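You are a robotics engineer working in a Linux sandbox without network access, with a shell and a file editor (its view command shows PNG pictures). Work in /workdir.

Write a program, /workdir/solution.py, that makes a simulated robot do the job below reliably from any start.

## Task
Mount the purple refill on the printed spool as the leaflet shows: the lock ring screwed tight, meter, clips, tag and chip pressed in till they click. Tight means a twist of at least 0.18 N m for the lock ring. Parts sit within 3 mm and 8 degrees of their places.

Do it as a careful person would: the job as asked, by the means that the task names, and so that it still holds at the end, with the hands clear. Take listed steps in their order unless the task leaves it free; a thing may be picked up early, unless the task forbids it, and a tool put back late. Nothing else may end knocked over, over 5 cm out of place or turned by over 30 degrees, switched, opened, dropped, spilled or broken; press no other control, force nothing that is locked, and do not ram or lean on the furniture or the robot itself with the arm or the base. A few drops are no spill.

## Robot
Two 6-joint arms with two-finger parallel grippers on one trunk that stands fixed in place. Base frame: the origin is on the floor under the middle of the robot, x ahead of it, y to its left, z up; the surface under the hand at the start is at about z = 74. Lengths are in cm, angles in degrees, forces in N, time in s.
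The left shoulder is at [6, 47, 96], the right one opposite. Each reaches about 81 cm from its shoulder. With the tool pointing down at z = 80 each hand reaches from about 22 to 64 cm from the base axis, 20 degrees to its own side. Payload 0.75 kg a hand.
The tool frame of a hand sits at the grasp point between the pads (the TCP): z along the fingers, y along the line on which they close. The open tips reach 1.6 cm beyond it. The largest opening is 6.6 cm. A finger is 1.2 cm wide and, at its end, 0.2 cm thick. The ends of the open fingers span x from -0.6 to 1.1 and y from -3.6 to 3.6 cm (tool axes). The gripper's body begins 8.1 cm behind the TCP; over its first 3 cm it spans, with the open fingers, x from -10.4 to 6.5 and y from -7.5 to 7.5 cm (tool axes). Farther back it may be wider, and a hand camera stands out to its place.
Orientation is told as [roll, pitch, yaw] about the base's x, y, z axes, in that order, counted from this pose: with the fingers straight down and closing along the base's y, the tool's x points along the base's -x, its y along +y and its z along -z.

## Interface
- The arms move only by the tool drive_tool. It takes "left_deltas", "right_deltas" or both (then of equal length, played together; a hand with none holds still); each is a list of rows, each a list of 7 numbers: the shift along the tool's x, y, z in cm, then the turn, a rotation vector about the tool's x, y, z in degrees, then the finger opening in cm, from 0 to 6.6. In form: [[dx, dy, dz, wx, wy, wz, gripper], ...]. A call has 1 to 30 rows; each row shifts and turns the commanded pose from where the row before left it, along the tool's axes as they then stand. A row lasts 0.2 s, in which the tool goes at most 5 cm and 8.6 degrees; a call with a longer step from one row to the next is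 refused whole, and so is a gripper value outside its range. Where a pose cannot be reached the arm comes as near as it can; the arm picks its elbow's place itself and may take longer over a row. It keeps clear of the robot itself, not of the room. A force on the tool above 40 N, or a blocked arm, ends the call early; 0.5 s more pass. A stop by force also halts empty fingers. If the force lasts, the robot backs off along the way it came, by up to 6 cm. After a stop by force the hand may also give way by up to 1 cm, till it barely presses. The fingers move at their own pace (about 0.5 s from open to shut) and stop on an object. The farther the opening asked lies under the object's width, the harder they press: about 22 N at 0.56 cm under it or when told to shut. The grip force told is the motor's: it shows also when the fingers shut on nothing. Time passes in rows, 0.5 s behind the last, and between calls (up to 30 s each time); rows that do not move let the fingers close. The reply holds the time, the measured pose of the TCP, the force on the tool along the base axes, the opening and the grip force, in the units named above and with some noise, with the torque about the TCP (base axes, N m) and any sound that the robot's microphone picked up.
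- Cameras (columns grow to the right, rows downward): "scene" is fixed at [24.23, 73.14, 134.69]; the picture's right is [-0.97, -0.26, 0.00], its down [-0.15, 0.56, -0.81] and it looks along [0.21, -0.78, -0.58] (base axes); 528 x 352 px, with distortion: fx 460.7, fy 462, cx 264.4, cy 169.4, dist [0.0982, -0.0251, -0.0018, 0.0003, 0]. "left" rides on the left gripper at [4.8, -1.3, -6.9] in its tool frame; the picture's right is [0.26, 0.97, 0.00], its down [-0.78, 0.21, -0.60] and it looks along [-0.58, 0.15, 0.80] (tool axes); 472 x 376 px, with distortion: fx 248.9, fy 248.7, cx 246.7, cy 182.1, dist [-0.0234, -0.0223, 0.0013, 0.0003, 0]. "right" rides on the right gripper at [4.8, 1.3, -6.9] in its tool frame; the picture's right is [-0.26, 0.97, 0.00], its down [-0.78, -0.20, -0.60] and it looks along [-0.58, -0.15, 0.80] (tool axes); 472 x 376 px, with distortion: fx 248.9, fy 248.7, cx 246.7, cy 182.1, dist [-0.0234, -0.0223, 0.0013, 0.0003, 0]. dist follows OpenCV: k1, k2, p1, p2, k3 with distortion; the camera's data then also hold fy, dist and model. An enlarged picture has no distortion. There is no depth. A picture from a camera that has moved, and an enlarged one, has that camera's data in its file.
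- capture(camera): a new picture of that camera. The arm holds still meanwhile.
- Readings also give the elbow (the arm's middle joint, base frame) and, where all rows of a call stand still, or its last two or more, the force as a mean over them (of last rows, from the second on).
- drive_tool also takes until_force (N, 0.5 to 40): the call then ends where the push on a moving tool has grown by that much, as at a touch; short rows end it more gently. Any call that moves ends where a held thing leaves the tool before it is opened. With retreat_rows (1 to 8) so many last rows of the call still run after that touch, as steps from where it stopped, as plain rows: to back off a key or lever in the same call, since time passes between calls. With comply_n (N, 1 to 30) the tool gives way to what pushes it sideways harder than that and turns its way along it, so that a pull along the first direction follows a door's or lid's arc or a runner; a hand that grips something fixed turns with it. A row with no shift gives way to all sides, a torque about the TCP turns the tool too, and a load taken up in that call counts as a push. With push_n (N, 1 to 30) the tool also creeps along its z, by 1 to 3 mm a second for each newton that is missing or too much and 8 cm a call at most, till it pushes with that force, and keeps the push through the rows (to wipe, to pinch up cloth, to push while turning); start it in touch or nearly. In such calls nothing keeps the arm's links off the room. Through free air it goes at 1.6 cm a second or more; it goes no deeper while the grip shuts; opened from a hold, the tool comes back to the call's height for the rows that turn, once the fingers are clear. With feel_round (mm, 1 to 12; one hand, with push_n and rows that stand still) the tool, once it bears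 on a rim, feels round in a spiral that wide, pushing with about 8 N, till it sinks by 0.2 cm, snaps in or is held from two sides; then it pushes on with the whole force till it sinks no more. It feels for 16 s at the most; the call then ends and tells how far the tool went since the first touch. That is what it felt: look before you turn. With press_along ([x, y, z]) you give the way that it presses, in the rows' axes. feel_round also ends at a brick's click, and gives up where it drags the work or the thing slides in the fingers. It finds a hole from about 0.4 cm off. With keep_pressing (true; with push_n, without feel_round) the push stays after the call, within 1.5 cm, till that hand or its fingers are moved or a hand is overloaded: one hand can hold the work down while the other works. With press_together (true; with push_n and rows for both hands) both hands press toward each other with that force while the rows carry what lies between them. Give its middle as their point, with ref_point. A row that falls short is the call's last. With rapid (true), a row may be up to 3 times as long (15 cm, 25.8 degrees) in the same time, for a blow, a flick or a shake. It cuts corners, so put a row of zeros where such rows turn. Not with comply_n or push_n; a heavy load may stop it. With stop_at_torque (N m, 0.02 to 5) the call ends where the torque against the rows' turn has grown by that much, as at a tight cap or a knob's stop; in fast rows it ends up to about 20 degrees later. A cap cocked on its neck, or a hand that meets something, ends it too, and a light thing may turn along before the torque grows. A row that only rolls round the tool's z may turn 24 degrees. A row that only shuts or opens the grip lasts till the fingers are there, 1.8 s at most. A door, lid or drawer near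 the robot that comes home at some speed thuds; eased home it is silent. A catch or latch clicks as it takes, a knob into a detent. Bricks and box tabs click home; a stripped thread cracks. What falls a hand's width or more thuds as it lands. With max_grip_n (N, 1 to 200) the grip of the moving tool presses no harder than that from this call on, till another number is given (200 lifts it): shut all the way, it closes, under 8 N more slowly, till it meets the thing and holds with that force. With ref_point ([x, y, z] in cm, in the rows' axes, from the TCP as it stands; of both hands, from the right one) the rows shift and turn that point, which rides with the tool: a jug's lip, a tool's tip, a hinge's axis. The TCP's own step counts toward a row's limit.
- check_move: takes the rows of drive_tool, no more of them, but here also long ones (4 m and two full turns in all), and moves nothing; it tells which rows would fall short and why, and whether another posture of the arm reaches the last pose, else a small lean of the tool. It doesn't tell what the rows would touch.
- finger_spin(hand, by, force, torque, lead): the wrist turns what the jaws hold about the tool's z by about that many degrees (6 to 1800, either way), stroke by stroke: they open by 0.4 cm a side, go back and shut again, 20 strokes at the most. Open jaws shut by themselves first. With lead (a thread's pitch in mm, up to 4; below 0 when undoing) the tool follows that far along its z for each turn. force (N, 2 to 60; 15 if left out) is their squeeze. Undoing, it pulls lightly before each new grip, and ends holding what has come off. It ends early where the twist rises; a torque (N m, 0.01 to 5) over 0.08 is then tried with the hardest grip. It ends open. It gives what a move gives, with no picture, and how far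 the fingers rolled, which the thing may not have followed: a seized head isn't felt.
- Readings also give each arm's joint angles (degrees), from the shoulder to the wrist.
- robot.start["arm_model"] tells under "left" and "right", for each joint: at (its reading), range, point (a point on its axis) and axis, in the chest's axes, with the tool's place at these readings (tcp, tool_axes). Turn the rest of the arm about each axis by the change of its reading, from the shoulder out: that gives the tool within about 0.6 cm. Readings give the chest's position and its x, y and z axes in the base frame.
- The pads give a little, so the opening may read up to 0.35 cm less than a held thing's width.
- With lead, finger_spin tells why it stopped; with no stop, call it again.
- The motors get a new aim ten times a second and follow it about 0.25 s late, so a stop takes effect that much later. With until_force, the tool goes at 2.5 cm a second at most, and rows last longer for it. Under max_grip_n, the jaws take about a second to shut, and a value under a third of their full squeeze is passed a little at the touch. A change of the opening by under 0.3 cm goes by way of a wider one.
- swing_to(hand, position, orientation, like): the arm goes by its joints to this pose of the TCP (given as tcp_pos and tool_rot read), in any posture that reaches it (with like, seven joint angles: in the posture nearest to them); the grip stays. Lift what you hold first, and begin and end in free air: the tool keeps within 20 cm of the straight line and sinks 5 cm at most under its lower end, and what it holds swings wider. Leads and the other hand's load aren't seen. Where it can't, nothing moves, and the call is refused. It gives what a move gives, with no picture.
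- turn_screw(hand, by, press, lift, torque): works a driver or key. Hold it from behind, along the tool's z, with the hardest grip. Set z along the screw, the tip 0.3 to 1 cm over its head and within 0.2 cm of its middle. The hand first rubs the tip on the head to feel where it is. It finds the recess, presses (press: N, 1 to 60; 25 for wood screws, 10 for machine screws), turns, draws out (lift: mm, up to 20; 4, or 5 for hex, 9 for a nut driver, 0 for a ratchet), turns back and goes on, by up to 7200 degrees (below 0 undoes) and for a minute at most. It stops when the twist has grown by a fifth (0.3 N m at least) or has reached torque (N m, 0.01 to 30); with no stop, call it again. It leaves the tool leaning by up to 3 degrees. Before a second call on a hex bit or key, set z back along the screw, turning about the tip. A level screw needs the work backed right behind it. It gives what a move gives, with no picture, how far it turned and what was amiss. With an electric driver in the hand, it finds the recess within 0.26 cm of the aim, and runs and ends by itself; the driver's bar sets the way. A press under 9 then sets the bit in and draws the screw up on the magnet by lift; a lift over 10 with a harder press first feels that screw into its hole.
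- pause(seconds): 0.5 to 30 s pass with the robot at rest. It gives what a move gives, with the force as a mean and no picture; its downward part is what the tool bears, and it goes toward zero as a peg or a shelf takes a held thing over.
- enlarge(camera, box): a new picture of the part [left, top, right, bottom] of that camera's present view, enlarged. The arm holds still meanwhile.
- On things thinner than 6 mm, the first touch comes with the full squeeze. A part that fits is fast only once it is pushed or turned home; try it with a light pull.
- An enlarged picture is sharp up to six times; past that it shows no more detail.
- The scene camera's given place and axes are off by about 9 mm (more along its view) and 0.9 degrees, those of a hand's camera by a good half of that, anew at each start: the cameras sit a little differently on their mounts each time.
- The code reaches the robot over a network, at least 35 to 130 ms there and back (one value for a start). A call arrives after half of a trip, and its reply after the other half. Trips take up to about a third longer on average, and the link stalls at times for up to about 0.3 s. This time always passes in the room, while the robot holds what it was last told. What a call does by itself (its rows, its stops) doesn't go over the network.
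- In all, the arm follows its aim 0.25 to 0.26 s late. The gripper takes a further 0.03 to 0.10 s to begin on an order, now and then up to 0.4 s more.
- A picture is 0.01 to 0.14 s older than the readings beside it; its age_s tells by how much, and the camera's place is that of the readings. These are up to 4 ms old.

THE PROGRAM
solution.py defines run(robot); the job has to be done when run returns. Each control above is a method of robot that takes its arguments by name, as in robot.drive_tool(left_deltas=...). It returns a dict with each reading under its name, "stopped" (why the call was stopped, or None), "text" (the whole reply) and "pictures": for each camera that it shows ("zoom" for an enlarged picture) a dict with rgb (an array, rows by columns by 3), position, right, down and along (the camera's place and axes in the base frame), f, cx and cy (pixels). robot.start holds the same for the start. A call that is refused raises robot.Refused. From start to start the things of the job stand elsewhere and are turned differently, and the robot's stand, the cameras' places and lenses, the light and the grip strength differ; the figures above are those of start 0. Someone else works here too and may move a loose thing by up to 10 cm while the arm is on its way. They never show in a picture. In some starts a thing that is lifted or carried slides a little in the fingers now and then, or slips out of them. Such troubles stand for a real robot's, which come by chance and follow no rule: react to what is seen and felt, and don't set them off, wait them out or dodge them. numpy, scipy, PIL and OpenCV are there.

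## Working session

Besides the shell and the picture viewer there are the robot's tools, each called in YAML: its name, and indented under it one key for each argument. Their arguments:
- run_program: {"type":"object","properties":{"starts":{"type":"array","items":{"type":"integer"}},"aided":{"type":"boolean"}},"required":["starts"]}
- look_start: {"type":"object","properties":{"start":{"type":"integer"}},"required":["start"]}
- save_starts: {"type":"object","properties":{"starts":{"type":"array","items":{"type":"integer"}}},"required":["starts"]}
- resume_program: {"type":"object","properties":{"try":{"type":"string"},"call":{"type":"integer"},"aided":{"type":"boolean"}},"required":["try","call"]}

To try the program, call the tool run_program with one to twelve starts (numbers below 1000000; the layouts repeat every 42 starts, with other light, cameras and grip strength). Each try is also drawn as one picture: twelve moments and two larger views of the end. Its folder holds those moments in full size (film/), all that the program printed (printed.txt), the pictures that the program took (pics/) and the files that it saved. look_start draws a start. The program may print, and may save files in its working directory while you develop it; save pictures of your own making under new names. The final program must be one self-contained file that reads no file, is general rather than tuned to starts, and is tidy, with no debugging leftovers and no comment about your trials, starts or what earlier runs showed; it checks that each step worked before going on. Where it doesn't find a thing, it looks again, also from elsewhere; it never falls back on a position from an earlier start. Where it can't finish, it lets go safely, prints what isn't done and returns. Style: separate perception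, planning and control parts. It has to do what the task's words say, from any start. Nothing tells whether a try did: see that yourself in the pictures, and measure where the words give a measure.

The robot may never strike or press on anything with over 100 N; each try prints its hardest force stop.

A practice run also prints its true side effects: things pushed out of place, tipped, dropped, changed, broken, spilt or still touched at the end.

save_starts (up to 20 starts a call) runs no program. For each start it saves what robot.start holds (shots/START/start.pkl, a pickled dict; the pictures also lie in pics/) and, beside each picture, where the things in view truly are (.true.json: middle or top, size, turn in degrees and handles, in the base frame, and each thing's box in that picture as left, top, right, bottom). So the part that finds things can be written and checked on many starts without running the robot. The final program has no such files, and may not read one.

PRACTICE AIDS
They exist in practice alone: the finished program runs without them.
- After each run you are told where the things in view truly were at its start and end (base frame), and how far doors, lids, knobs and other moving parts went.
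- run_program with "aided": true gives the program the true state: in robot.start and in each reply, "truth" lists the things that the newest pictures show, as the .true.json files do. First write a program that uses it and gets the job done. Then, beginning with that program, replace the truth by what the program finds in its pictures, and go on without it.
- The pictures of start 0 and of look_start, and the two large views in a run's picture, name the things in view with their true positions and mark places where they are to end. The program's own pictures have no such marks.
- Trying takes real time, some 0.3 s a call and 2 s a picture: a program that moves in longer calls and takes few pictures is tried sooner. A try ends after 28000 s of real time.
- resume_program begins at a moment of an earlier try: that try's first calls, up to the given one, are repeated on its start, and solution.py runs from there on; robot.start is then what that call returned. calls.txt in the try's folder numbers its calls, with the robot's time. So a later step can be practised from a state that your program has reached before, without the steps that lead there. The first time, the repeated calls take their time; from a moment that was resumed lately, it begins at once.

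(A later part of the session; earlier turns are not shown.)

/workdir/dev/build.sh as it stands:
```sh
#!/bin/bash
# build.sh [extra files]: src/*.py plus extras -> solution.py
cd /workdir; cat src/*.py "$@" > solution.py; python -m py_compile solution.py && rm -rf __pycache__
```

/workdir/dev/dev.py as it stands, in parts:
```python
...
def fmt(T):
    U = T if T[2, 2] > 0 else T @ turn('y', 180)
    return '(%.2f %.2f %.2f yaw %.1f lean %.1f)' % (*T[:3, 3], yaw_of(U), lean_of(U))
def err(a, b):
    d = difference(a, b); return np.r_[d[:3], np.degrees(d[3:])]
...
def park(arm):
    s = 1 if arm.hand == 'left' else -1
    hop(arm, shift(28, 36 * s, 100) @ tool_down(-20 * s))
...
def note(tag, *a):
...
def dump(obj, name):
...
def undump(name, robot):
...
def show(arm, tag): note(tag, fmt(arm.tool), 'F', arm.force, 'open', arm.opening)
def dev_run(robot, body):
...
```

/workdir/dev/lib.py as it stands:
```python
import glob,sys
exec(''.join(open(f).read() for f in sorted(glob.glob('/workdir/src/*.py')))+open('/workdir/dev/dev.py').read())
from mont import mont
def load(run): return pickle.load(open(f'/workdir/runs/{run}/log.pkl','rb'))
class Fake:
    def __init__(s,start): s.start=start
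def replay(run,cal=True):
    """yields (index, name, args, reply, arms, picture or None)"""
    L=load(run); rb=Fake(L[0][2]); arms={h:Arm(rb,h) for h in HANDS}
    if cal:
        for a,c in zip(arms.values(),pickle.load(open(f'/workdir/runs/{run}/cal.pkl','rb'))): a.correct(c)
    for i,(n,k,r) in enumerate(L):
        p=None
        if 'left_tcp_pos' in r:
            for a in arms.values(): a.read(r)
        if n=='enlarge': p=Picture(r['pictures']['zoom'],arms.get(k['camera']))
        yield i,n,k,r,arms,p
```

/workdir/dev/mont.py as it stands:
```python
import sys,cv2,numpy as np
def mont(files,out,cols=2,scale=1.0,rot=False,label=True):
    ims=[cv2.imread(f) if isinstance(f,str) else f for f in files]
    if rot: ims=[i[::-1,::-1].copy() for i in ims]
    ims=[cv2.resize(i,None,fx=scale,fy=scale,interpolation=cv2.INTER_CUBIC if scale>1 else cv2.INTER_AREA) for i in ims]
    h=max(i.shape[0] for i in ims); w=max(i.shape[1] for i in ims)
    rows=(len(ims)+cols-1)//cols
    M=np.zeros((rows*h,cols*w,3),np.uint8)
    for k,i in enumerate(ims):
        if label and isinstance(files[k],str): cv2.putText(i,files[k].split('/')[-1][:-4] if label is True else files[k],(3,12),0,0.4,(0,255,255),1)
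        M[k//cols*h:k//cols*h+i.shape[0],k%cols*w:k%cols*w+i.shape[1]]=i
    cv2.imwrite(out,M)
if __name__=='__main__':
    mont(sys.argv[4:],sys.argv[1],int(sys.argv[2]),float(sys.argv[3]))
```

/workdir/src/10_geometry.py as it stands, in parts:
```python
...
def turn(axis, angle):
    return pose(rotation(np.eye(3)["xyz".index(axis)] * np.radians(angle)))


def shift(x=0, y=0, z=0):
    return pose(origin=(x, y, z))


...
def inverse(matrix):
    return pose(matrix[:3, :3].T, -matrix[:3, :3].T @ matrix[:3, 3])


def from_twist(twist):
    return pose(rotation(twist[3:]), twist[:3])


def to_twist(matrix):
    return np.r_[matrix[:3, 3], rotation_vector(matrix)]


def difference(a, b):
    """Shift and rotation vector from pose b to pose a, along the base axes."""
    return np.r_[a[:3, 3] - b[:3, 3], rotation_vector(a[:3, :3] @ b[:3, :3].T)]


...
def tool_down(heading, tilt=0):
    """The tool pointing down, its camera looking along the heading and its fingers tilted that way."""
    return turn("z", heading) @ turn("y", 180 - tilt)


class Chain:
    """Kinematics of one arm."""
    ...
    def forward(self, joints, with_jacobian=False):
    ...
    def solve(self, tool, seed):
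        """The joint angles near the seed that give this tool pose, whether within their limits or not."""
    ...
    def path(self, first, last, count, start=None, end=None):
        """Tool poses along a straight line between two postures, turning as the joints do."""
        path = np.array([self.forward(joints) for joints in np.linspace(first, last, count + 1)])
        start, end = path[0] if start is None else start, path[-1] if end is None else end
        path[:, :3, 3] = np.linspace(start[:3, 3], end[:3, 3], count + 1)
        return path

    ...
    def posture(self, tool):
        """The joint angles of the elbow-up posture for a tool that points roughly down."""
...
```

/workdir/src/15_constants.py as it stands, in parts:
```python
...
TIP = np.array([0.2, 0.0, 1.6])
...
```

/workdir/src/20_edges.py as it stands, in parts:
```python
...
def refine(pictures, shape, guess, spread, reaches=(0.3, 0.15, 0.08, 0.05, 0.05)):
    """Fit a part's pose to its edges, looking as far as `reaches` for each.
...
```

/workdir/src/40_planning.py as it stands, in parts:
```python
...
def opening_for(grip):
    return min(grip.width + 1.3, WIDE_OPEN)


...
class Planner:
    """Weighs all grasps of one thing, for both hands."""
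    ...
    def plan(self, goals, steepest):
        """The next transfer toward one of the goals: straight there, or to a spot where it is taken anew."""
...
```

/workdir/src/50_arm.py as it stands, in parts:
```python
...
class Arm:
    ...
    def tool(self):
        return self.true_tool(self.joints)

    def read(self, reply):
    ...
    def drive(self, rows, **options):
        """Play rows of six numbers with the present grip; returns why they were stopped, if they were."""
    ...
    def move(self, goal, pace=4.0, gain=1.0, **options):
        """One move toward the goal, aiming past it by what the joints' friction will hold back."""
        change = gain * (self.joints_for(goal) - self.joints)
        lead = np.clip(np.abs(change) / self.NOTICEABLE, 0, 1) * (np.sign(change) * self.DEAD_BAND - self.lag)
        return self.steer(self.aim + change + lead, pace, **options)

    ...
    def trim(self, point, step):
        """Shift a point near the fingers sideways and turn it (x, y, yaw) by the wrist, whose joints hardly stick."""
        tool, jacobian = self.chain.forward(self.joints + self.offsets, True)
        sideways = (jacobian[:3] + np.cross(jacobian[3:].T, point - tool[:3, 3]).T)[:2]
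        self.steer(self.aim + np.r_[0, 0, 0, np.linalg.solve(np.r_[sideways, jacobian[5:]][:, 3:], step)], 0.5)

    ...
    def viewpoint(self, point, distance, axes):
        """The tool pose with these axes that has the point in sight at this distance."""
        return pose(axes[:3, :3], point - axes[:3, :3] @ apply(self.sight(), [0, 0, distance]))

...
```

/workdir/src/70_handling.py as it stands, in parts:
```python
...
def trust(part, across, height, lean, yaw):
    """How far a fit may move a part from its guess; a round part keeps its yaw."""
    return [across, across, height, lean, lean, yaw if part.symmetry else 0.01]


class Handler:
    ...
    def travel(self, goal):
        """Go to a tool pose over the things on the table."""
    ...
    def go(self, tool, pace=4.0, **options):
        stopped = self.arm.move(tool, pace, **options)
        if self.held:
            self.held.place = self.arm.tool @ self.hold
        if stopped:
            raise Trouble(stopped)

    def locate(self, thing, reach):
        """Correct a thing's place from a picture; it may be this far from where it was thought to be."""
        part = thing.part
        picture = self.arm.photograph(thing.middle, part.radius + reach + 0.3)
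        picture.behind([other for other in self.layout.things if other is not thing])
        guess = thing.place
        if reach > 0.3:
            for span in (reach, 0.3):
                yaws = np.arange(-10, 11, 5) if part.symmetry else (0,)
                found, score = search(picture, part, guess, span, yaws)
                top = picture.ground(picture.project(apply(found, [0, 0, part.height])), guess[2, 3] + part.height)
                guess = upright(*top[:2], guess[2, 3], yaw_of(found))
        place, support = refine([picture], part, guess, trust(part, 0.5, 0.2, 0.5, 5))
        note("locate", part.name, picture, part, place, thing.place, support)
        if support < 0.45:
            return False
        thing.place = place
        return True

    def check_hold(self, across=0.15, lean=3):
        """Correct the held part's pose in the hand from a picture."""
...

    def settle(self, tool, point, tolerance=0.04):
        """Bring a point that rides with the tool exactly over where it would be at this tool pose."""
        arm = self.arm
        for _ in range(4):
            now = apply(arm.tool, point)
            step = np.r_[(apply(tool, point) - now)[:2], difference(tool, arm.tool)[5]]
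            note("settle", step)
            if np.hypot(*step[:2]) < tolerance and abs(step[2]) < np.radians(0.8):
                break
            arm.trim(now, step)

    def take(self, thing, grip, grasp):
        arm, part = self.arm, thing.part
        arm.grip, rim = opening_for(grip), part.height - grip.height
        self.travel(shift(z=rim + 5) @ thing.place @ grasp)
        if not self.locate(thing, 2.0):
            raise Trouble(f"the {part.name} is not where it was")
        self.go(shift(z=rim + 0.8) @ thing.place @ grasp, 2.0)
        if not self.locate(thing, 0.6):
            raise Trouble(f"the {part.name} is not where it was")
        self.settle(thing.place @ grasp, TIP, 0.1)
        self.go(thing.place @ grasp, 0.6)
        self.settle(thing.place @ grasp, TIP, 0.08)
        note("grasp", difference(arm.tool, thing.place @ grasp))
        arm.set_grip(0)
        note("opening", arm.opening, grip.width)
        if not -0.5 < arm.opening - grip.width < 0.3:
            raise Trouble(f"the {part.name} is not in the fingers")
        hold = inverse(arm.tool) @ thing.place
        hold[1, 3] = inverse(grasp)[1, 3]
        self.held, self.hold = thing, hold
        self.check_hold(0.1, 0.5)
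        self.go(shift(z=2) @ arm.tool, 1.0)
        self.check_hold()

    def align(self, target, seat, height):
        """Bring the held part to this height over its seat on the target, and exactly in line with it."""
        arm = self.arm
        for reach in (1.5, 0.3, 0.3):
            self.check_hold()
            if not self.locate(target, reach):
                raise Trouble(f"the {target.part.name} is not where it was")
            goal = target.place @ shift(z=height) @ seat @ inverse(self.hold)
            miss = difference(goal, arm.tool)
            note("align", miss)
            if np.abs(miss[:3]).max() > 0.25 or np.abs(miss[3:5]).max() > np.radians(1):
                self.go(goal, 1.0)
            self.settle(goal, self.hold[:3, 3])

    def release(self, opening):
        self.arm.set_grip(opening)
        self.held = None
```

```bash
cd /workdir; cut -c1-700 runs/014_start15/notes.txt
```

```text
pause 73.6 [30.38 32.59 75.42  1.26 70.07 20.88] [48.95 22.08 88.68]
pause 74.7 [30.36 32.51 75.51  1.32 69.94 20.83] [48.96 22.07 88.7 ]
pause 75.8 [30.34 32.44 75.61  1.32 69.91 20.81] [48.94 22.1  88.71]
pause 76.9 [30.36 32.39 75.65  1.28 69.83 20.84] [48.95 22.09 88.74]
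pause 78.0 [30.37 32.45 75.48  1.28 69.94 20.86] [48.98 22.06 88.77]
pause 79.1 [30.38 32.46 75.4   1.28 70.   20.86] [48.99 22.05 88.8 ]
pause 80.2 [30.38 32.35 75.48  1.24 69.94 20.88] [48.99 22.06 88.86]
pause 81.3 [30.38 32.33 75.45  1.24 69.99 20.88] [48.99 22.06 88.89]
pause3 85.0 [30.37 32.24 75.49  1.3  69.91 20.85] [49.   22.04 88.95]
pause3 88.5 [30.39 32.22 75.39  1.26 69.94 20.87] [49.04 22.02 89.02]
pause3 92.2 [30.39 32.09 75.44  1.22 69.93 20.89] [49.04 22.03 89.11]
zero 93.0 [30.35 32.07 75.44  1.32 69.9  20.81] [49.05 22.03 89.12]
zero 93.8 [30.36 32.07 75.41  1.32 69.94 20.82] [49.05 22.02 89.14]
zero 94.6 [30.37 32.   75.51  1.28 69.81 20.84] [49.05 22.02 89.15]
zero 95.4 [30.37 32.   75.5   1.28 69.83 20.84] [49.05 22.02 89.16]
zero 96.2 [30.35 32.05 75.41  1.29 69.87 20.83] [49.08 22.02 89.16]
zero 97.0 [30.35 32.04 75.39  1.28 69.9  20.83] [49.08 22.02 89.18]
zero 97.8 [30.35 32.03 75.38  1.28 69.91 20.83] [49.08 22.02 89.19]
zero 98.7 [30.35 32.02 75.37  1.28 69.93 20.83] [49.08 22.02 89.2 ]
+.1 99.5 [30.36 32.03 75.35  1.28 69.95 20.84] [49.08 22.01 89.21]
+.1 100.3 [30.39 31.95 75.5   1.4  70.16 20.83] [48.93 22.03 89.2 ]
+.1 101.1 [30.39 31.96 75.43  1.4  70.21 20.84] [48.94 22.02 89.22]
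+.1 101.9 [30.45 31.92 75.49  1.39 70.2  20.89] [48.9  21.99 89.23]
+.1 102.8 [30.45 31.92 75.49  1.39 70.2  20.89] [48.9  21.99 89.23]
+.1 103.6 [30.43 31.91 75.47  1.47 70.4  20.96] [48.84 22.01 89.24]
+.1 104.5 [30.48 31.96 75.37  1.5  70.55 21.  ] [48.81 21.97 89.25]
+.1 105.3 [30.51 31.92 75.4   2.04 70.78 21.17] [48.63 21.85 89.27]
-.1 106.1 [30.56 31.97 75.28  1.9  70.79 21.27] [48.67 21.82 89.29]
-.1 106.9 [30.53 31.91 75.37  1.96 70.64 21.21] [48.69 21.81 89.3 ]
-.1 107.7 [30.53 31.91 75.37  1.96 70.64 21.21] [48.69 21.81 89.3 ]
-.1 108.6 [30.53 31.9  75.36  1.96 70.65 21.21] [48.69 21.81 89.31]
-.1 109.4 [30.54 31.89 75.36  1.82 70.61 21.27] [48.72 21.83 89.32]
-.1 110.2 [30.51 31.91 75.3   1.82 70.65 21.23] [48.75 21.85 89.33]
-.1 111.0 [30.52 31.9  75.3   1.69 70.6  21.19] [48.78 21.87 89.34]
-.1 111.8 [30.55 31.83 75.42  1.57 70.27 21.24] [48.84 21.85 89.34]
pause 112.9 [30.53 31.88 75.32  1.57 70.32 21.22] [48.87 21.85 89.35]
pause 114.0 [30.5  31.8  75.44  1.64 70.15 21.17] [48.88 21.85 89.35]
pause 115.1 [30.5  31.81 75.4   1.64 70.18 21.16] [48.89 21.85 89.36]
pause 116.2 [30.5  31.81 75.39  1.64 70.2  21.17] [48.89 21.85 89.37]
step 1 117.0 [30.53 31.81 75.36  1.63 70.22 21.2 ] [48.88 21.82 89.38]
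  pause 118.2 [30.52 31.83 75.28  1.63 70.29 21.3 ] [48.9  21.82 89.41]
  pause 119.2 [30.49 31.78 75.35  1.73 70.22 21.23] [48.89 21.82 89.41]
step -1 120.1 [30.48 31.77 75.4   1.56 70.04 21.16] [48.96 21.86 89.4 ]
  pause 121.2 [30.5  31.78 75.49  1.48 69.75 21.2 ] [49.01 21.84 89.35]
  pause 122.3 [30.5  31.77 75.48  1.48 69.77 21.2 ] [49.01 21.84 89.36]
step 1 123.1 [30.5  31.74 75.54  1.48 70.28 21.23] [48.83 21.94 89.36]
  pause 124.2 [30.51 31.74 75.52  1.48 70.3  21.24] [48.83 21.93 89.37]
  pause 125.3 [30.48 31.71 75.55  1.58 70.26 21.17] [48.83 21.93 89.38]
step -1 126.1 [30.5  31.68 75.59  1.46 69.97 21.22] [48.91 21.9  89.38]
  pause 127.2 [30.5  31.69 75.55  1.46 70.   21.22] [48.92 21.9  89.39]
  pause 128.3 [30.51 31.7  75.52  1.46 70.02 21.23] [48.92 21.89 89.4 ]
step 1 129.1 [30.51 31.68 75.54  1.56 69.99 21.19] [48.91 21.86 89.41]
  pause 130.2 [30.51 31.65 75.56  1.56 69.99 21.2 ] [48.9  21.86 89.42]
  pause 131.3 [30.52 31.64 75.59  1.56 69.98 21.2 ] [48.89 21.86 89.42]
step -1 132.1 [30.54 31.65 75.55  1.36 70.07 21.29] [48.9  21.91 89.43]
  pause 133.2 [30.53 31.67 75.52  1.36 70.09 21.18] [48.91 21.91 89.43]
  pause 134.3 [30.52 31.68 75.48  1.36 70.12 21.18] [48.92 21.91 89.44]
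left 21 -10            
{'stopped': None, 'text': "left hand would fall short: row 3 (row 3: the arm would meet the robot's body; short by 2.9 cm and 5.0 degrees; no clear posture reaches the last pose from here; it does with the tool turned by [-9.0, 29.0, -1.0] degrees about the base axes)", 'left hand would fall short': "row 3 (row 3: the arm would meet the robot's body; short by 2.9 cm and 5.0 degrees; no clear posture reaches the last pose from here; it does with the tool turned by [-9.0, 29.0, -1.0] degrees about the base axes)", 'pictures': {}}
{'stopped': None, 'text': "left hand would fall short: row 3 (row 3: the arm would meet the robot's body; short by 0.5 cm and 0.0 degrees; no clear posture reaches the last pose from here; it does with the tool turned by [-8.0, 13.0, -1.0] degrees about the base axes)", 'left hand would fall short': "row 3 (row 3: the arm would meet the robot's body; short by 0.5 cm and 0.0 degrees; no clear posture reaches the last pose from here; it does with the tool turned by [-8.0, 13.0, -1.0] degrees about the base axes)", 'pictures': {}}
left 21 0 _X_X_X_X_X_
left 21 10 _._X_X_X_X_
left 21 20 _._X_X_X_X_
left 23 -10            
left 23 0 _._._._._._
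left 23 10 _._._._._._
left 23 20 _._._._._X_
left 25 -10            
left 25 0 _._._._._._
left 25 10 _._._._._._
left 25 20 _._._._._._
left 27 -10            
left 27 0 _._._._._._
left 27 10 _._._._._._
left 27 20 _._._._._._
left 29 -10            
left 29 0 _._._._._._
left 29 10 _._._._._._
left 29 20 _._._._._._
right 21 10            
{'stopped': None, 'text': "right hand would fall short: row 3 (row 3: the arm would meet the robot's body; short by 11.3 cm and 11.0 degrees; no clear posture reaches the last pose from here)", 'right hand would fall short': "row 3 (row 3: the arm would meet the robot's body; short by 11.3 cm and 11.0 degrees; no clear posture reaches the last pose from here)", 'pictures': {}}
{'stopped': None, 'text': "right hand would fall short: row 3 (row 3: the arm would meet the robot's body; short by 11.5 cm and 27.0 degrees; no clear posture reaches the last pose from here)", 'right hand would fall short': "row 3 (row 3: the arm would meet the robot's body; short by 11.5 cm and 27.0 degrees; no clear posture reaches the last pose from here)", 'pictures': {}}
right 21 0 _X_X_X_X_X_
right 21 -10 _X_X_X_X_X_
right 21 -20 _X_X_X_X_X_
right 23 10            
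right 23 0 _X_._X_X_._
right 23 -10 _X_._X_X_._
right 23 -20 _X_._X_X_._
right 25 10            
right 25 0 _._._X_._._
right 25 -10 _._._._._._
right 25 -20 _._._._._._
right 27 10            
right 27 0 _._._._._._
right 27 -10 _._._._._._
right 27 -20 _._._._._._
right 29 10            
right 29 0 _._._._._._
right 29 -10 _._._._._._
right 29 -20 _._._._._._
```

```bash
cd /workdir; python - <<'E'
s=open('src/70_handling.py').read()
s=s.replace('''        place, support = refine([picture], part, guess, trust(part, 0.5, 0.2, 0.5, 5))
''','''        spread = trust(part, 0.5, 0.2, 0.5, 5) if reach > 0.3 else trust(part, 0.15, 0.05, 0.2, 0.7)
        place, support = refine([picture], part, guess, spread)
''')
s=s.replace("def settle(self, tool, point, tolerance=0.04):","def settle(self, tool, point, tolerance=0.07):").replace("for _ in range(4):\n            now","for _ in range(3):\n            now").replace("arm.trim(now, step)","arm.trim(now, 0.8 * step)")
s=s.replace("for reach in (1.5, 0.3, 0.3):","for reach in (0.3, 0.3):")
s+='''
    def inspect(self, thing, distance=22):
        """Look at a thing from a good viewpoint."""
        arm = self.arm
        heading = np.degrees(np.arctan2(*(thing.middle - arm.chain.shoulder)[1::-1]))
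        self.travel(arm.viewpoint(thing.middle, distance, tool_down(heading)))
        return self.locate(thing, 1.5)

    def lower(self, target, seat, heights):
        """Lower the held part over its seat through these heights; returns the height it got to."""
        for height in heights:
            goal = target.place @ shift(z=height) @ seat @ inverse(self.hold)
            self.go(goal, 0.3)
            miss = difference(self.arm.tool, goal)
            note("lower", height, np.r_[miss[:3], np.degrees(miss[3:])], self.arm.force)
            if miss[2] > 0.3:
                break
        return height + miss[2]
'''
open('src/70_handling.py','w').write(s)
E
cat >> dev/dev.py <<'E'
def bring(L, arms, H, thing, target, seats, hover, steep):
    """dev: plan, relay if needed, take and hover"""
    for _ in range(3):
        goals = [target.place @ s for s in seats]
        t0 = time.time(); tr = Planner(L, arms, thing).plan(goals, steep)
        h = H[tr.arm]; arm = tr.arm; print(thing.part.name, arm.hand, tr.final, fmt(thing.place @ tr.grasp), fmt(tr.goal @ tr.grasp), 'plan %.1fs' % (time.time() - t0))
        other = arms[1 - arms.index(arm)]
        if abs(other.tool[1, 3]) < 30: park(other)
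        if tr.final:
            seat = inverse(target.place) @ tr.goal
            h.inspect(target)
        h.take(thing, tr.grip, tr.grasp); show(arm, 'lifted')
        if tr.final:
            h.travel(target.place @ shift(z=hover + 1) @ seat @ inverse(h.hold)); show(arm, 'over')
            return h, arm, seat
        h.travel(shift(z=1) @ tr.goal @ inverse(h.hold)); h.go(shift(z=-.1) @ tr.goal @ inverse(h.hold), .3)
        h.release(opening_for(tr.grip)); h.go(shift(z=thing.part.height + 3) @ arm.tool)
def state(name, obj): dump(obj, f'state_{name}.pkl'); note('STATE', name)
E
cat > dev/x4.py <<'E'
def body(robot):
        arms, L, H = undump('/workdir/runs/013_start15/state_coil.pkl', robot)
        T = {t.part.name: t for t in L.things}
        hub, coil, flange = T['hub'], T['coil'], T['flange']
        coil.place = hub.place @ shift(z=.35)
        h, arm, seat = bring(L, arms, H, flange, hub, [shift(z=4.6)], 2.5, 20)
        state('over', (arms, L, H, seat))
        try: h.align(hub, seat, 2.8)
        except Trouble as e: print(e)
        z = h.lower(hub, seat, (2.1, 1.5, .8, .2, -.2)); h.check_hold(); print('reached', z)
        if z < .3:
            h.release(6.6); show(arm, 'released')
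            arm.move(shift(z=6) @ arm.tool); h.locate(flange, .6); print(err(flange.place, hub.place @ seat))
            state('flange', (arms, L, H))
def run(robot): dev_run(robot, body)
E
dev/build.sh dev/dev.py dev/x4.py
```

```text
(no output)
```

resume_program:
  try: "013_start15"
  call: 75

```text
start 15: the program ran to its end; ended at 78 s after 6 calls; force stops 0; side effects: none; picture: runs/015_start15/film.png
truly, at the start (base frame, cm): spool hub middle [48.4, 17.5, 77.5], turned -97.0 degrees; refill coil middle [41.7, 33.5, 76.1], turned -97.0 degrees; spool flange middle [45.4, -1.3, 74.6], turned -19.0 degrees; desiccant pod middle [29.3, 24.3, 76.8], turned -101.0 degrees; lock ring middle [31.3, 12.8, 74.6], turned -70.0 degrees; humidity meter middle [30.9, 48.8, 74.8], turned -135.0 degrees; filament clip middle [34.9, 21.2, 74.6], turned -37.0 degrees; filament clip middle [30.6, -3.8, 74.6], turned 92.0 degrees; material tag middle [27.9, 0.7, 74.6], turned -135.0 degrees; colour chip middle [32.9, 1.6, 74.6], turned -132.0 degrees; blue pulley middle [42.0, 48.0, 74.8], turned 90.0 degrees; leaflet middle [75.5, 25.5, 87.3], turned -97.0 degrees; brown mailer right inner wall middle [37.3, 57.9, 74.1], turned to -0.0 degrees (shut 90.0, open 0.0); brown mailer right wall top middle [37.3, 61.2, 74.1], turned to -0.0 degrees (shut 90.0, open 0.0)
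truly, at the end (base frame, cm): spool hub middle [48.3, 17.5, 77.5], turned -97.0 degrees; refill coil middle [48.4, 17.5, 76.5], turned -97.0 degrees; spool flange middle [45.4, -1.3, 74.6], turned -19.0 degrees; desiccant pod middle [29.3, 24.3, 76.8], turned -101.0 degrees; lock ring middle [31.3, 12.8, 74.6], turned -70.0 degrees; filament clip middle [34.9, 21.2, 74.6], turned -37.0 degrees; filament clip middle [30.6, -3.8, 74.6], turned 92.0 degrees; material tag middle [27.9, 0.7, 74.6], turned -135.0 degrees; colour chip middle [32.9, 1.6, 74.6], turned -132.0 degrees; folded blue t-shirt middle [60.0, -29.8, 77.1], turned -89.0 degrees; folded blue t-shirt middle [60.8, -29.3, 75.0], turned -91.0 degrees; leaflet middle [75.5, 25.5, 87.3], turned -97.0 degrees
truly, parts that move: brown mailer right inner wall turns from 90 (shut) to 0 (open) degrees: -0 at the start, -0 to -0 on the way, -0 at the end; brown mailer right wall top turns from 90 (shut) to 0 (open) degrees: -0 at the start, -0 to -0 on the way, -0 at the end
^^^^^^^^^^^^^
  File "solution.py", line 1181, in bring
    h.take(thing, tr.grip, tr.grasp); show(arm, 'lifted')
    ~~~~~~^^^^^^^^^^^^^^^^^^^^^^^^^^
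  File "solution.py", line 978, in take
    raise Trouble(f"the {part.name} is not where it was")
<run_path>.Trouble: the flange is not where it was
```

```bash
cd /workdir; cut -c1-200 runs/015_start15/notes.txt;  python dev/mont.py pics/m.png 4 0.55 runs/015_start15/o*.jpg
```

```text
flange left True (46.79 -2.78 76.20 yaw -50.8 lean 18.0) (48.06 18.17 80.80 yaw -127.0 lean 18.0) plan 0.0s
#3 locate hub sup 0.83 moved [-0.04  0.03  0.09  0.03  0.06 -0.78] z 74.05
#6 locate flange sup 0.13 moved [-0.94  1.59 -0.    0.03 -0.05 -1.2 ] z 73.96
Traceback (most recent call last):
  File "solution.py", line 1165, in dev_run
    try: body(robot)
         ~~~~^^^^^^^
  File "solution.py", line 1193, in body
    h, arm, seat = bring(L, arms, H, flange, hub, [shift(z=4.6)], 2.5, 20)
                   ~~~~~^^^^^^^^^^^^^^^^^^^^^^^^^^^^^^^^^^^^^^^^^^^^^^^^^^
  File "solution.py", line 1181, in bring
    h.take(thing, tr.grip, tr.grasp); show(arm, 'lifted')
    ~~~~~~^^^^^^^^^^^^^^^^^^^^^^^^^^
  File "solution.py", line 978, in take
    raise Trouble(f"the {part.name} is not where it was")
<run_path>.Trouble: the flange is not where it was
```

View /workdir/pics/m.png

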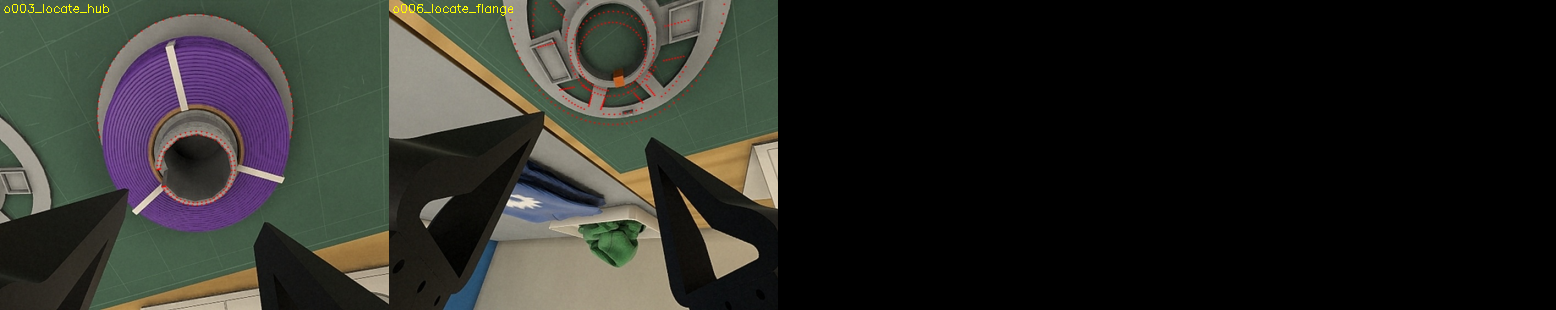

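```bash
cd /workdir; python - <<'E'
s=open('src/70_handling.py').read()
s=s.replace('''        self.travel(shift(z=rim + 5) @ thing.place @ grasp)
        if not self.locate(thing, 2.0):''','''        self.travel(arm.viewpoint(thing.middle, 15 + part.radius, thing.place @ grasp))
        if not self.locate(thing, 3.5):''')
s=s.replace("self.go(shift(z=rim + 0.8) @ thing.place @ grasp, 2.0)","self.go(thing.place @ grasp @ shift(z=-rim - 1.2), 2.0)")
s=s.replace("self.settle(thing.place @ grasp, TIP, 0.1)\n","")
s=s.replace("                self.go(thing.place @ grasp, 0.6)","        self.go(thing.place @ grasp, 0.6)")
open('src/70_handling.py','w').write(s)
E
dev/build.sh dev/dev.py dev/x4.py
```

```text
(no output)
```

resume_program:
  try: "013_start15"
  call: 75

```text
start 15: the program ran to its end; ended at 97 s after 29 calls; force stops 0; side effects: reel side is still touched; picture: runs/016_start15/film.png
truly, at the start (base frame, cm): spool hub middle [48.4, 17.5, 77.5], turned -97.0 degrees; refill coil middle [41.7, 33.5, 76.1], turned -97.0 degrees; spool flange middle [45.4, -1.3, 74.6], turned -19.0 degrees; desiccant pod middle [29.3, 24.3, 76.8], turned -101.0 degrees; lock ring middle [31.3, 12.8, 74.6], turned -70.0 degrees; humidity meter middle [30.9, 48.8, 74.8], turned -135.0 degrees; filament clip middle [34.9, 21.2, 74.6], turned -37.0 degrees; filament clip middle [30.6, -3.8, 74.6], turned 92.0 degrees; material tag middle [27.9, 0.7, 74.6], turned -135.0 degrees; colour chip middle [32.9, 1.6, 74.6], turned -132.0 degrees; blue pulley middle [42.0, 48.0, 74.8], turned 90.0 degrees; leaflet middle [75.5, 25.5, 87.3], turned -97.0 degrees; brown mailer right inner wall middle [37.3, 57.9, 74.1], turned to -0.0 degrees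 (shut 90.0, open 0.0); brown mailer right wall top middle [37.3, 61.2, 74.1], turned to -0.0 degrees (shut 90.0, open 0.0)
truly, at the end (base frame, cm): spool hub middle [48.3, 17.5, 77.5], turned -97.0 degrees; refill coil middle [48.4, 17.5, 76.5], turned -97.0 degrees; spool flange middle [48.4, 17.6, 81.7], turned -98.0 degrees; desiccant pod middle [29.3, 24.3, 76.8], turned -101.0 degrees; lock ring middle [31.3, 12.8, 74.6], turned -70.0 degrees; humidity meter middle [30.9, 48.8, 74.8], turned -135.0 degrees; filament clip middle [34.9, 21.2, 74.6], turned -37.0 degrees; filament clip middle [30.6, -3.8, 74.6], turned 92.0 degrees; material tag middle [27.9, 0.7, 74.6], turned -135.0 degrees; colour chip middle [32.9, 1.6, 74.6], turned -132.0 degrees; leaflet middle [75.5, 25.5, 87.3], turned -97.0 degrees; blue pulley middle [42.0, 48.0, 74.8], turned 90.0 degrees; folded blue t-shirt middle [60.0, -29.8, 77.1], turned -89.0 degrees; folded blue t-shirt middle [60.8, -29.3, 75.0], turned -91.0 degrees; brown mailer right inner wall middle [37.3, 57.9, 74.1], turned to -0.0 degrees (shut 90.0, open 0.0)
truly, parts that move: brown mailer right inner wall turns from 90 (shut) to 0 (open) degrees: -0 at the start, -0 to -0 on the way, -0 at the end; brown mailer right wall top turns from 90 (shut) to 0 (open) degrees: -0 at the start, -0 to -0 on the way, -0 at the end
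```

```bash
cd /workdir; cut -c1-200 runs/016_start15/notes.txt;  python dev/mont.py pics/m.png 4 0.55 runs/016_start15/o*.jpg
```

```text
flange left True (46.79 -2.78 76.20 yaw -50.8 lean 18.0) (48.06 18.17 80.80 yaw -127.0 lean 18.0) plan 0.0s
#3 locate hub sup 0.88 moved [-0.04  0.03  0.09  0.03  0.05 -0.35] z 74.05
#6 locate flange sup 0.89 moved [-1.73  2.08  0.04  0.09  0.09  2.29] z 74.00
#8 locate flange sup 0.80 moved [ 0.03  0.01 -0.04  0.02  0.01  0.06] z 73.96
#9   settle [-0.2   0.08 -0.32]
#10   settle [-0.08  0.14  0.04]
#11   settle [-0.07  0.11 -0.2 ]
#12 grasp [-0.07  0.05 -0.12  0.59  0.57 -0.15]
#13 opening 5.67 5.75
#14 hold flange sup 0.82 moved [ 0.03 -0.02  0.01 -0.03  0.11  0.09] z 73.98
#16 hold flange sup 0.80 moved [ 0.02 -0.03  0.01 -0.38 -0.29  0.02] z 74.99
#16 lifted (44.91 -0.55 77.11 yaw -49.0 lean 16.3) F [ 1.3 -2.4 -3.2] open 5.67
#19 over (47.82 18.14 85.05 yaw -128.1 lean 16.9) F [-0.1 -0.6  0.9] open 5.67
#19 STATE over
#20 hold flange sup 0.81 moved [ 0.03  0.05 -0.07  0.01 -0.05  0.  ] z 82.87
#21 locate hub sup 0.50 moved [-0.03  0.02 -0.   -0.   -0.01 -0.03] z 74.05
#21 align [ 0.18  0.08 -1.42  0.32  0.18  0.37]
#22   settle [0.04 0.08 0.14]
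#23   settle [ 0.1   0.06 -0.17]
#24   settle [ 0.02  0.01 -0.1 ]
#25 hold flange sup 0.78 moved [ 0.03  0.    0.04 -0.02 -0.07  0.02] z 81.06
#26 locate hub sup 0.46 moved [ 0.04  0.01 -0.    0.    0.    0.01] z 74.05
#26 align [ 0.02  0.03  0.39 -0.23  0.01 -0.11]
#27   settle [ 0.05 -0.02 -0.01]
#28 lower 2.1 [ 0.12  0.    0.33 -0.24 -0.24  0.05] [-0.6  0.1  0.3]
#29 hold flange sup 0.80 moved [-0.02  0.   -0.03  0.08  0.11  0.01] z 81.05
reached 2.4260621120542454
```

View /workdir/pics/m.png

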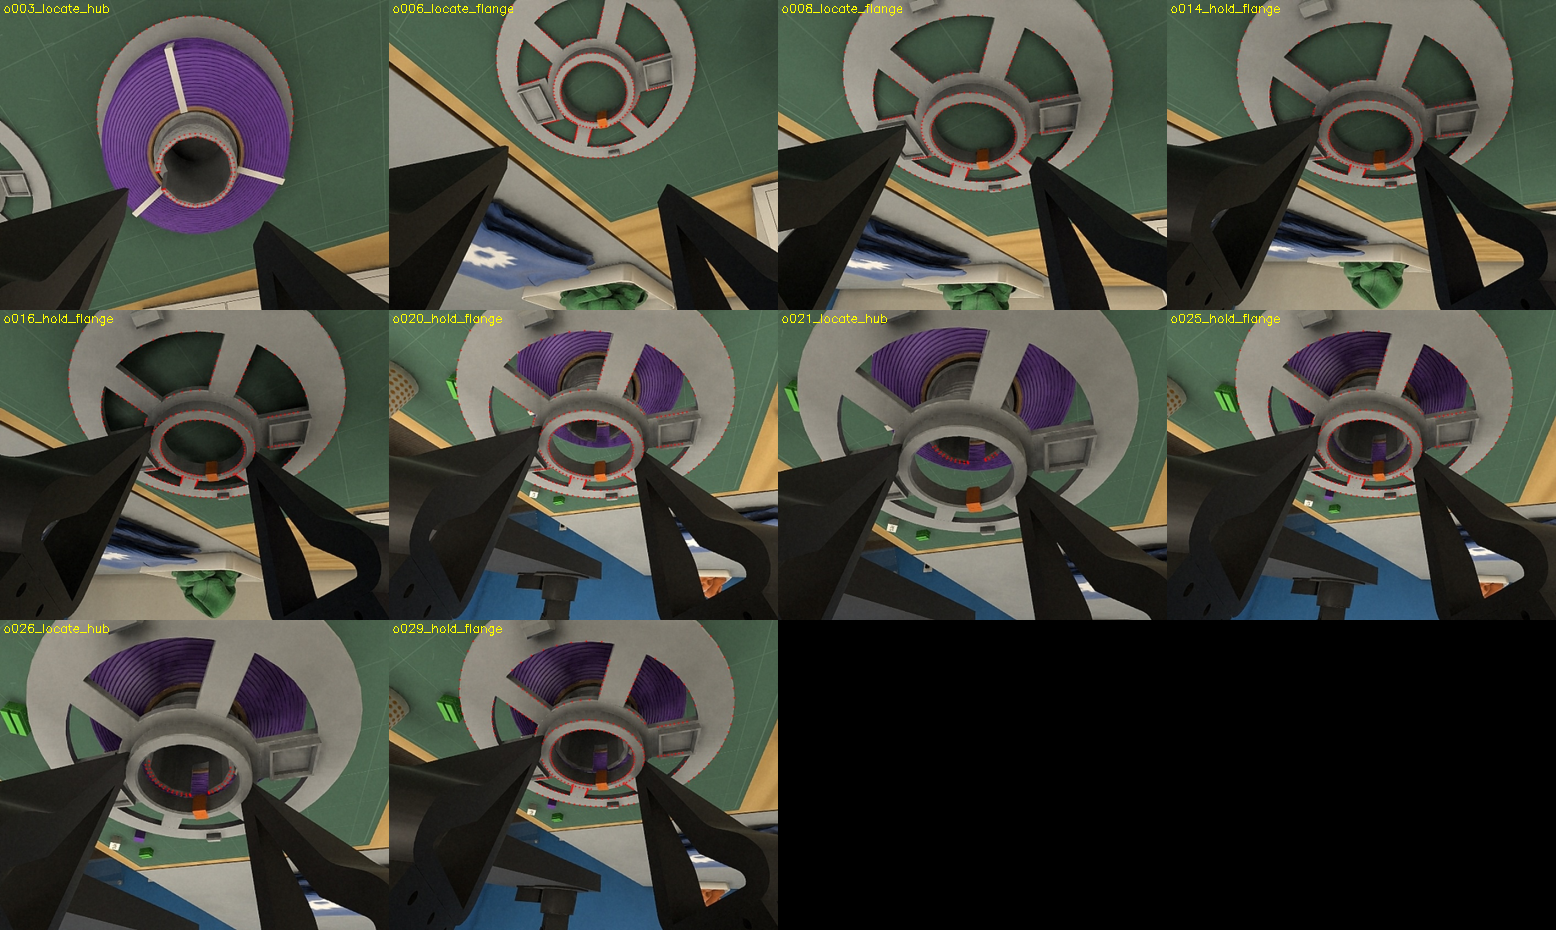

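```bash
cd /workdir; cat > dev/j3.py <<'E'
from lib import *
import sys
K=Chain.STIFFNESS
def series(run,st,hand='left',i0=0):
    L=load(run); arms=undump(st,None)[0]; arm=[a for a in arms if a.hand==hand][0]
    cmd=arm.chain.forward(arm.aim); q=arm.aim.copy(); out=[]
    for i,(n,k,r) in enumerate(L):
        if n not in('drive_tool','pause'): continue
        for row in k.get(hand+'_deltas',[]): cmd=cmd@from_twist(np.r_[row[:3],np.radians(row[3:6])])
        q=arm.chain.solve(cmd,q); arm.read(r); J=arm.chain.forward(arm.joints,True)[1]
        tau=J[:3].T@arm.force/100+J[3:].T@arm.torque
        out.append((i,np.degrees(q),np.degrees(arm.joints),np.degrees(tau/K)))
    return out
if __name__=='__main__':
  S=series('014_start15','/workdir/runs/013_start15/state_coil.pkl')
  for i,c,q,t in S[8::1]: print(i,'cmd',c[3:]-S[0][1][3:],'lag',c-q,'tau/K',t)
E
cd dev; python j3.py | cut -c1-150 | sed -n '1,3p;11,52p'
```

```text
9 cmd [0. 0. 0.] lag [ 0.15 -1.15  0.18 -0.08 -0.18  0.33] tau/K [ 0.51  0.19 -0.04  0.65 -0.73 -0.06]
10 cmd [0. 0. 0.] lag [ 0.14 -1.13  0.28 -0.04 -0.21  0.31] tau/K [ 0.53  0.02 -0.16  1.09 -0.81  0.07]
11 cmd [0. 0. 0.] lag [ 0.14 -1.    0.23 -0.   -0.2   0.29] tau/K [-0.22  0.09 -0.08 -0.15 -0.66 -0.04]
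19 cmd [0. 0. 0.] lag [ 0.17 -0.93  0.29 -0.07 -0.19  0.35] tau/K [ 0.24 -0.09 -0.16  0.53 -0.46  0.17]
20 cmd [ 0.1  0.1 -0. ] lag [ 0.16 -0.94  0.32  0.04 -0.12  0.34] tau/K [-0.53  0.03 -0.12 -0.61 -0.62  0.13]
21 cmd [ 0.2  0.2 -0. ] lag [ 0.14 -0.86  0.17  0.02 -0.23  0.35] tau/K [ 0.01  0.21  0.24 -0.29  0.33  0.03]
22 cmd [ 0.3  0.3 -0. ] lag [ 0.13 -0.87  0.24  0.12 -0.18  0.34] tau/K [ 0.09  0.14  0.03 -0.3  -0.39 -0.2 ]
23 cmd [ 0.4  0.4 -0. ] lag [ 0.08 -0.83  0.18  0.23 -0.06  0.29] tau/K [-0.31 -0.12 -0.31 -0.67 -1.03 -0.22]
24 cmd [ 0.5  0.5 -0. ] lag [ 0.08 -0.83  0.18  0.33  0.04  0.29] tau/K [ 0.74 -0.01 -0.17  0.88 -0.71 -0.17]
25 cmd [ 0.6  0.6 -0. ] lag [ 0.09 -0.82  0.2   0.35 -0.07  0.22] tau/K [-0.26  0.06 -0.03 -0.65 -0.44  0.09]
26 cmd [ 0.7  0.7 -0. ] lag [ 0.05 -0.87  0.3   0.42 -0.12  0.18] tau/K [-0.3   0.13  0.05 -0.67 -0.28 -0.13]
27 cmd [ 0.8  0.8 -0. ] lag [ 0.02 -0.83  0.27 -0.02 -0.24  0.01] tau/K [ 0.14  0.13  0.16 -0.09  0.28 -0.08]
28 cmd [ 0.7  0.7 -0. ] lag [-0.04 -0.88  0.39  0.02 -0.36 -0.09] tau/K [-0.28 -0.02 -0.17 -0.06 -0.68  0.2 ]
29 cmd [ 0.6  0.6 -0. ] lag [-0.   -0.82  0.3  -0.14 -0.3  -0.03] tau/K [ 0.18 -0.   -0.13  0.42 -0.61 -0.1 ]
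30 cmd [ 0.5  0.5 -0. ] lag [-0.   -0.82  0.3  -0.24 -0.4  -0.03] tau/K [-0.04  0.   -0.12  0.14 -0.53  0.13]
31 cmd [ 0.4  0.4 -0. ] lag [-0.   -0.81  0.31 -0.34 -0.52 -0.03] tau/K [ 0.2   0.09 -0.07  0.41 -0.52  0.07]
32 cmd [ 0.3  0.3 -0. ] lag [-0.02 -0.8   0.31 -0.3  -0.57 -0.09] tau/K [-0.05  0.06 -0.06  0.   -0.37  0.08]
33 cmd [ 0.2  0.2 -0. ] lag [ 0.02 -0.82  0.37 -0.4  -0.71 -0.05] tau/K [-0.22  0.09 -0.01 -0.41 -0.25  0.01]
34 cmd [ 0.1  0.1 -0. ] lag [ 0.01 -0.81  0.37 -0.37 -0.77 -0.01] tau/K [-0.11  0.07 -0.07  0.2  -0.43  0.15]
35 cmd [ 0.  0. -0.] lag [-0.02 -0.74  0.25 -0.35 -0.53 -0.06] tau/K [-0.05 -0.   -0.08 -0.05 -0.3  -0.21]
36 cmd [ 0.  0. -0.] lag [-0.01 -0.79  0.35 -0.35 -0.59 -0.04] tau/K [-0.32  0.01 -0.   -0.29 -0.    0.07]
37 cmd [ 0.  0. -0.] lag [ 0.02 -0.71  0.23 -0.42 -0.42  0.01] tau/K [-0.08  0.06  0.05 -0.02  0.14  0.13]
38 cmd [ 0.  0. -0.] lag [ 0.03 -0.72  0.27 -0.42 -0.45  0.02] tau/K [0.34 0.13 0.12 0.88 0.21 0.08]
39 cmd [ 0.  0. -0.] lag [ 0.03 -0.72  0.28 -0.42 -0.46  0.02] tau/K [-0.59  0.01 -0.03 -0.81 -0.13  0.07]
40 cmd [ 0.5  0.5 -0. ] lag [-0.01 -0.72  0.31  0.09  0.02 -0.02] tau/K [-0.02 -0.05 -0.12 -0.31 -0.54 -0.09]
41 cmd [ 0.5  0.5 -0. ] lag [ 0.   -0.74  0.39  0.09 -0.05 -0.12] tau/K [ 0.22  0.05 -0.04  0.19 -0.44 -0.02]
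42 cmd [ 0.5  0.5 -0. ] lag [ 0.03 -0.7   0.32 -0.01  0.02 -0.05] tau/K [ 0.47 -0.02 -0.13  0.57 -0.65 -0.13]
43 cmd [ 0.  0. -0.] lag [ 0.05 -0.68  0.27 -0.34 -0.3   0.02] tau/K [ 0.56 -0.09 -0.24  1.   -0.79 -0.21]
44 cmd [ 0.  0. -0.] lag [ 0.03 -0.69  0.18 -0.26 -0.02 -0.02] tau/K [ 0.47 -0.03 -0.19  0.81 -0.85 -0.06]
45 cmd [ 0.  0. -0.] lag [ 0.03 -0.68  0.19 -0.26 -0.03 -0.02] tau/K [ 0.04 -0.05 -0.24  0.39 -0.97  0.13]
46 cmd [ 0.5  0.5 -0. ] lag [ 0.02 -0.65  0.13  0.24 -0.04 -0.05] tau/K [0.85 0.1  0.1  1.15 0.09 0.09]
47 cmd [ 0.5  0.5 -0. ] lag [ 0.01 -0.65  0.15  0.24 -0.07 -0.06] tau/K [-0.53  0.    0.   -1.02 -0.1  -0.02]
48 cmd [ 0.5  0.5 -0. ] lag [ 0.05 -0.62  0.12  0.14 -0.03  0.02] tau/K [ 0.11 -0.07 -0.06 -0.02 -0.14 -0.02]
49 cmd [ 0.  0. -0.] lag [ 0.02 -0.59  0.08 -0.24 -0.24 -0.04] tau/K [-0.27  0.03 -0.05 -0.26 -0.26 -0.09]
50 cmd [ 0.  0. -0.] lag [ 0.03 -0.6   0.12 -0.24 -0.27 -0.03] tau/K [-0.27  0.14  0.02 -0.44 -0.26  0.12]
51 cmd [ 0.  0. -0.] lag [ 0.02 -0.61  0.14 -0.24 -0.29 -0.05] tau/K [ 0.24 -0.05 -0.08  0.36 -0.19 -0.05]
52 cmd [ 0.5  0.5 -0. ] lag [ 0.02 -0.59  0.13  0.16  0.24 -0.01] tau/K [ 0.1  -0.01 -0.15  0.07 -0.77  0.1 ]
53 cmd [ 0.5  0.5 -0. ] lag [ 0.01 -0.57  0.11  0.16  0.24 -0.02] tau/K [-0.27 -0.06 -0.18 -0.81 -0.72  0.02]
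54 cmd [ 0.5  0.5 -0. ] lag [ 0.01 -0.55  0.08  0.16  0.25 -0.02] tau/K [ 0.37 -0.   -0.08  0.37 -0.42 -0.07]
55 cmd [ 0.  0. -0.] lag [-0.01 -0.56  0.11 -0.14 -0.34 -0.11] tau/K [-0.18  0.05  0.08  0.15  0.1   0.18]
56 cmd [ 0.  0. -0.] lag [-0.   -0.58  0.15 -0.14 -0.35 -0.  ] tau/K [-0.23  0.03  0.05 -0.15  0.1  -0.05]
57 cmd [ 0.  0. -0.] lag [ 0.   -0.59  0.19 -0.14 -0.38  0.  ] tau/K [0.39 0.07 0.11 0.8  0.2  0.16]
```

```bash
cd /workdir; cat > dev/x5.py <<'E'
def body(robot):
        arms, L, H = undump('/workdir/runs/013_start15/state_coil.pkl', robot)
        arm = arms[0]; rng = np.random.default_rng(0); res = {}
        cmd = arm.chain.forward(arm.aim)
        def play(poses):
            nonlocal cmd
            rows = []
            for P in poses: rows.append(to_twist(inverse(cmd) @ P) * np.r_[1, 1, 1, [180 / np.pi] * 3]); cmd = P
            arm.drive(rows)
        for name, base in (('far', shift(53, 12, 87) @ tool_down(-80, 10)), ('mid', shift(45, 25, 86) @ tool_down(-20))):
            play(arm.chain.path(arm.chain.solve(cmd, arm.joints), arm.chain.posture(base), 16)[1:])
            S = dict(direct=lambda G: [G],
                     peck1=lambda G: [shift(z=1) @ G, shift(z=1) @ G, G],
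                     peck4=lambda G: [shift(z=1.2) @ G, shift(z=1.2) @ G] + [shift(z=z) @ G for z in (.9, .6, .3, 0)],
                     peckw=lambda G: [shift(z=1.2) @ G, shift(z=1.2) @ G] + [shift(z=z) @ G for z in (.8, .4, 0, 0, 0, 0)],
                     roll=lambda G: [shift(z=1.2) @ G @ turn('z', 3), shift(z=1.2) @ G @ turn('z', 3)] + [shift(z=z) @ G @ turn('z', z * 2.5) for z in (.8, .4, 0)],
                     dith=lambda G: [shift(z=a) @ G for a in (.8, .8, -.6, -.6, .45, .45, -.3, -.3, .15, 0)])
            for k, f in S.items():
                E = []
                for i in range(12):
                    G = shift(*rng.uniform(-.25, .25, 2), 0) @ base @ turn('z', rng.uniform(-1, 1))
                    play(f(G)); E.append(err(arm.chain.forward(arm.joints), G))
                E = np.array(E); res[name, k] = E
                print(name, k, 'mean', E.mean(0), 'step sd', np.diff(E, axis=0).std(0) / 2 ** .5)
        pickle.dump(res, open('res.pkl', 'wb'))
def run(robot): dev_run(robot, body)
E
dev/build.sh dev/dev.py dev/x5.py
```

```text
(no output)
```

resume_program:
  try: "013_start15"
  call: 75

```text
start 15: the program ran to its end; ended at 328 s after 146 calls; force stops 0; side effects: none; picture: runs/017_start15/film.png
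truly, at the start (base frame, cm): spool hub middle [48.4, 17.5, 77.5], turned -97.0 degrees; refill coil middle [41.7, 33.5, 76.1], turned -97.0 degrees; spool flange middle [45.4, -1.3, 74.6], turned -19.0 degrees; desiccant pod middle [29.3, 24.3, 76.8], turned -101.0 degrees; lock ring middle [31.3, 12.8, 74.6], turned -70.0 degrees; humidity meter middle [30.9, 48.8, 74.8], turned -135.0 degrees; filament clip middle [34.9, 21.2, 74.6], turned -37.0 degrees; filament clip middle [30.6, -3.8, 74.6], turned 92.0 degrees; material tag middle [27.9, 0.7, 74.6], turned -135.0 degrees; colour chip middle [32.9, 1.6, 74.6], turned -132.0 degrees; blue pulley middle [42.0, 48.0, 74.8], turned 90.0 degrees; leaflet middle [75.5, 25.5, 87.3], turned -97.0 degrees; brown mailer right inner wall middle [37.3, 57.9, 74.1], turned to -0.0 degrees (shut 90.0, open 0.0); brown mailer right wall top middle [37.3, 61.2, 74.1], turned to -0.0 degrees (shut 90.0, open 0.0)
truly, at the end (base frame, cm): spool hub middle [48.3, 17.5, 77.5], turned -97.0 degrees; refill coil middle [48.4, 17.5, 76.5], turned -97.0 degrees; spool flange middle [45.4, -1.3, 74.6], turned -19.0 degrees; desiccant pod middle [29.3, 24.3, 76.8], turned -101.0 degrees; lock ring middle [31.3, 12.8, 74.6], turned -70.0 degrees; humidity meter middle [30.9, 48.8, 74.8], turned -135.0 degrees; filament clip middle [34.9, 21.2, 74.6], turned -37.0 degrees; filament clip middle [30.6, -3.8, 74.6], turned 92.0 degrees; material tag middle [27.9, 0.7, 74.6], turned -135.0 degrees; colour chip middle [32.9, 1.6, 74.6], turned -132.0 degrees; blue pulley middle [42.0, 48.0, 74.8], turned 90.0 degrees; leaflet middle [75.5, 25.5, 87.3], turned -97.0 degrees; brown mailer right inner wall middle [37.3, 57.9, 74.1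], turned to -0.0 degrees (shut 90.0, open 0.0); brown mailer right wall top middle [37.3, 61.2, 74.1], turned to -0.0 degrees (shut 90.0, open 0.0); folded blue t-shirt middle [60.0, -29.8, 77.1], turned -89.0 degrees; folded blue t-shirt middle [60.8, -29.3, 75.0], turned -91.0 degrees
truly, parts that move: brown mailer right inner wall turns from 90 (shut) to 0 (open) degrees: -0 at the start, -0 to -0 on the way, -0 at the end; brown mailer right wall top turns from 90 (shut) to 0 (open) degrees: -0 at the start, -0 to -0 on the way, -0 at the end
```

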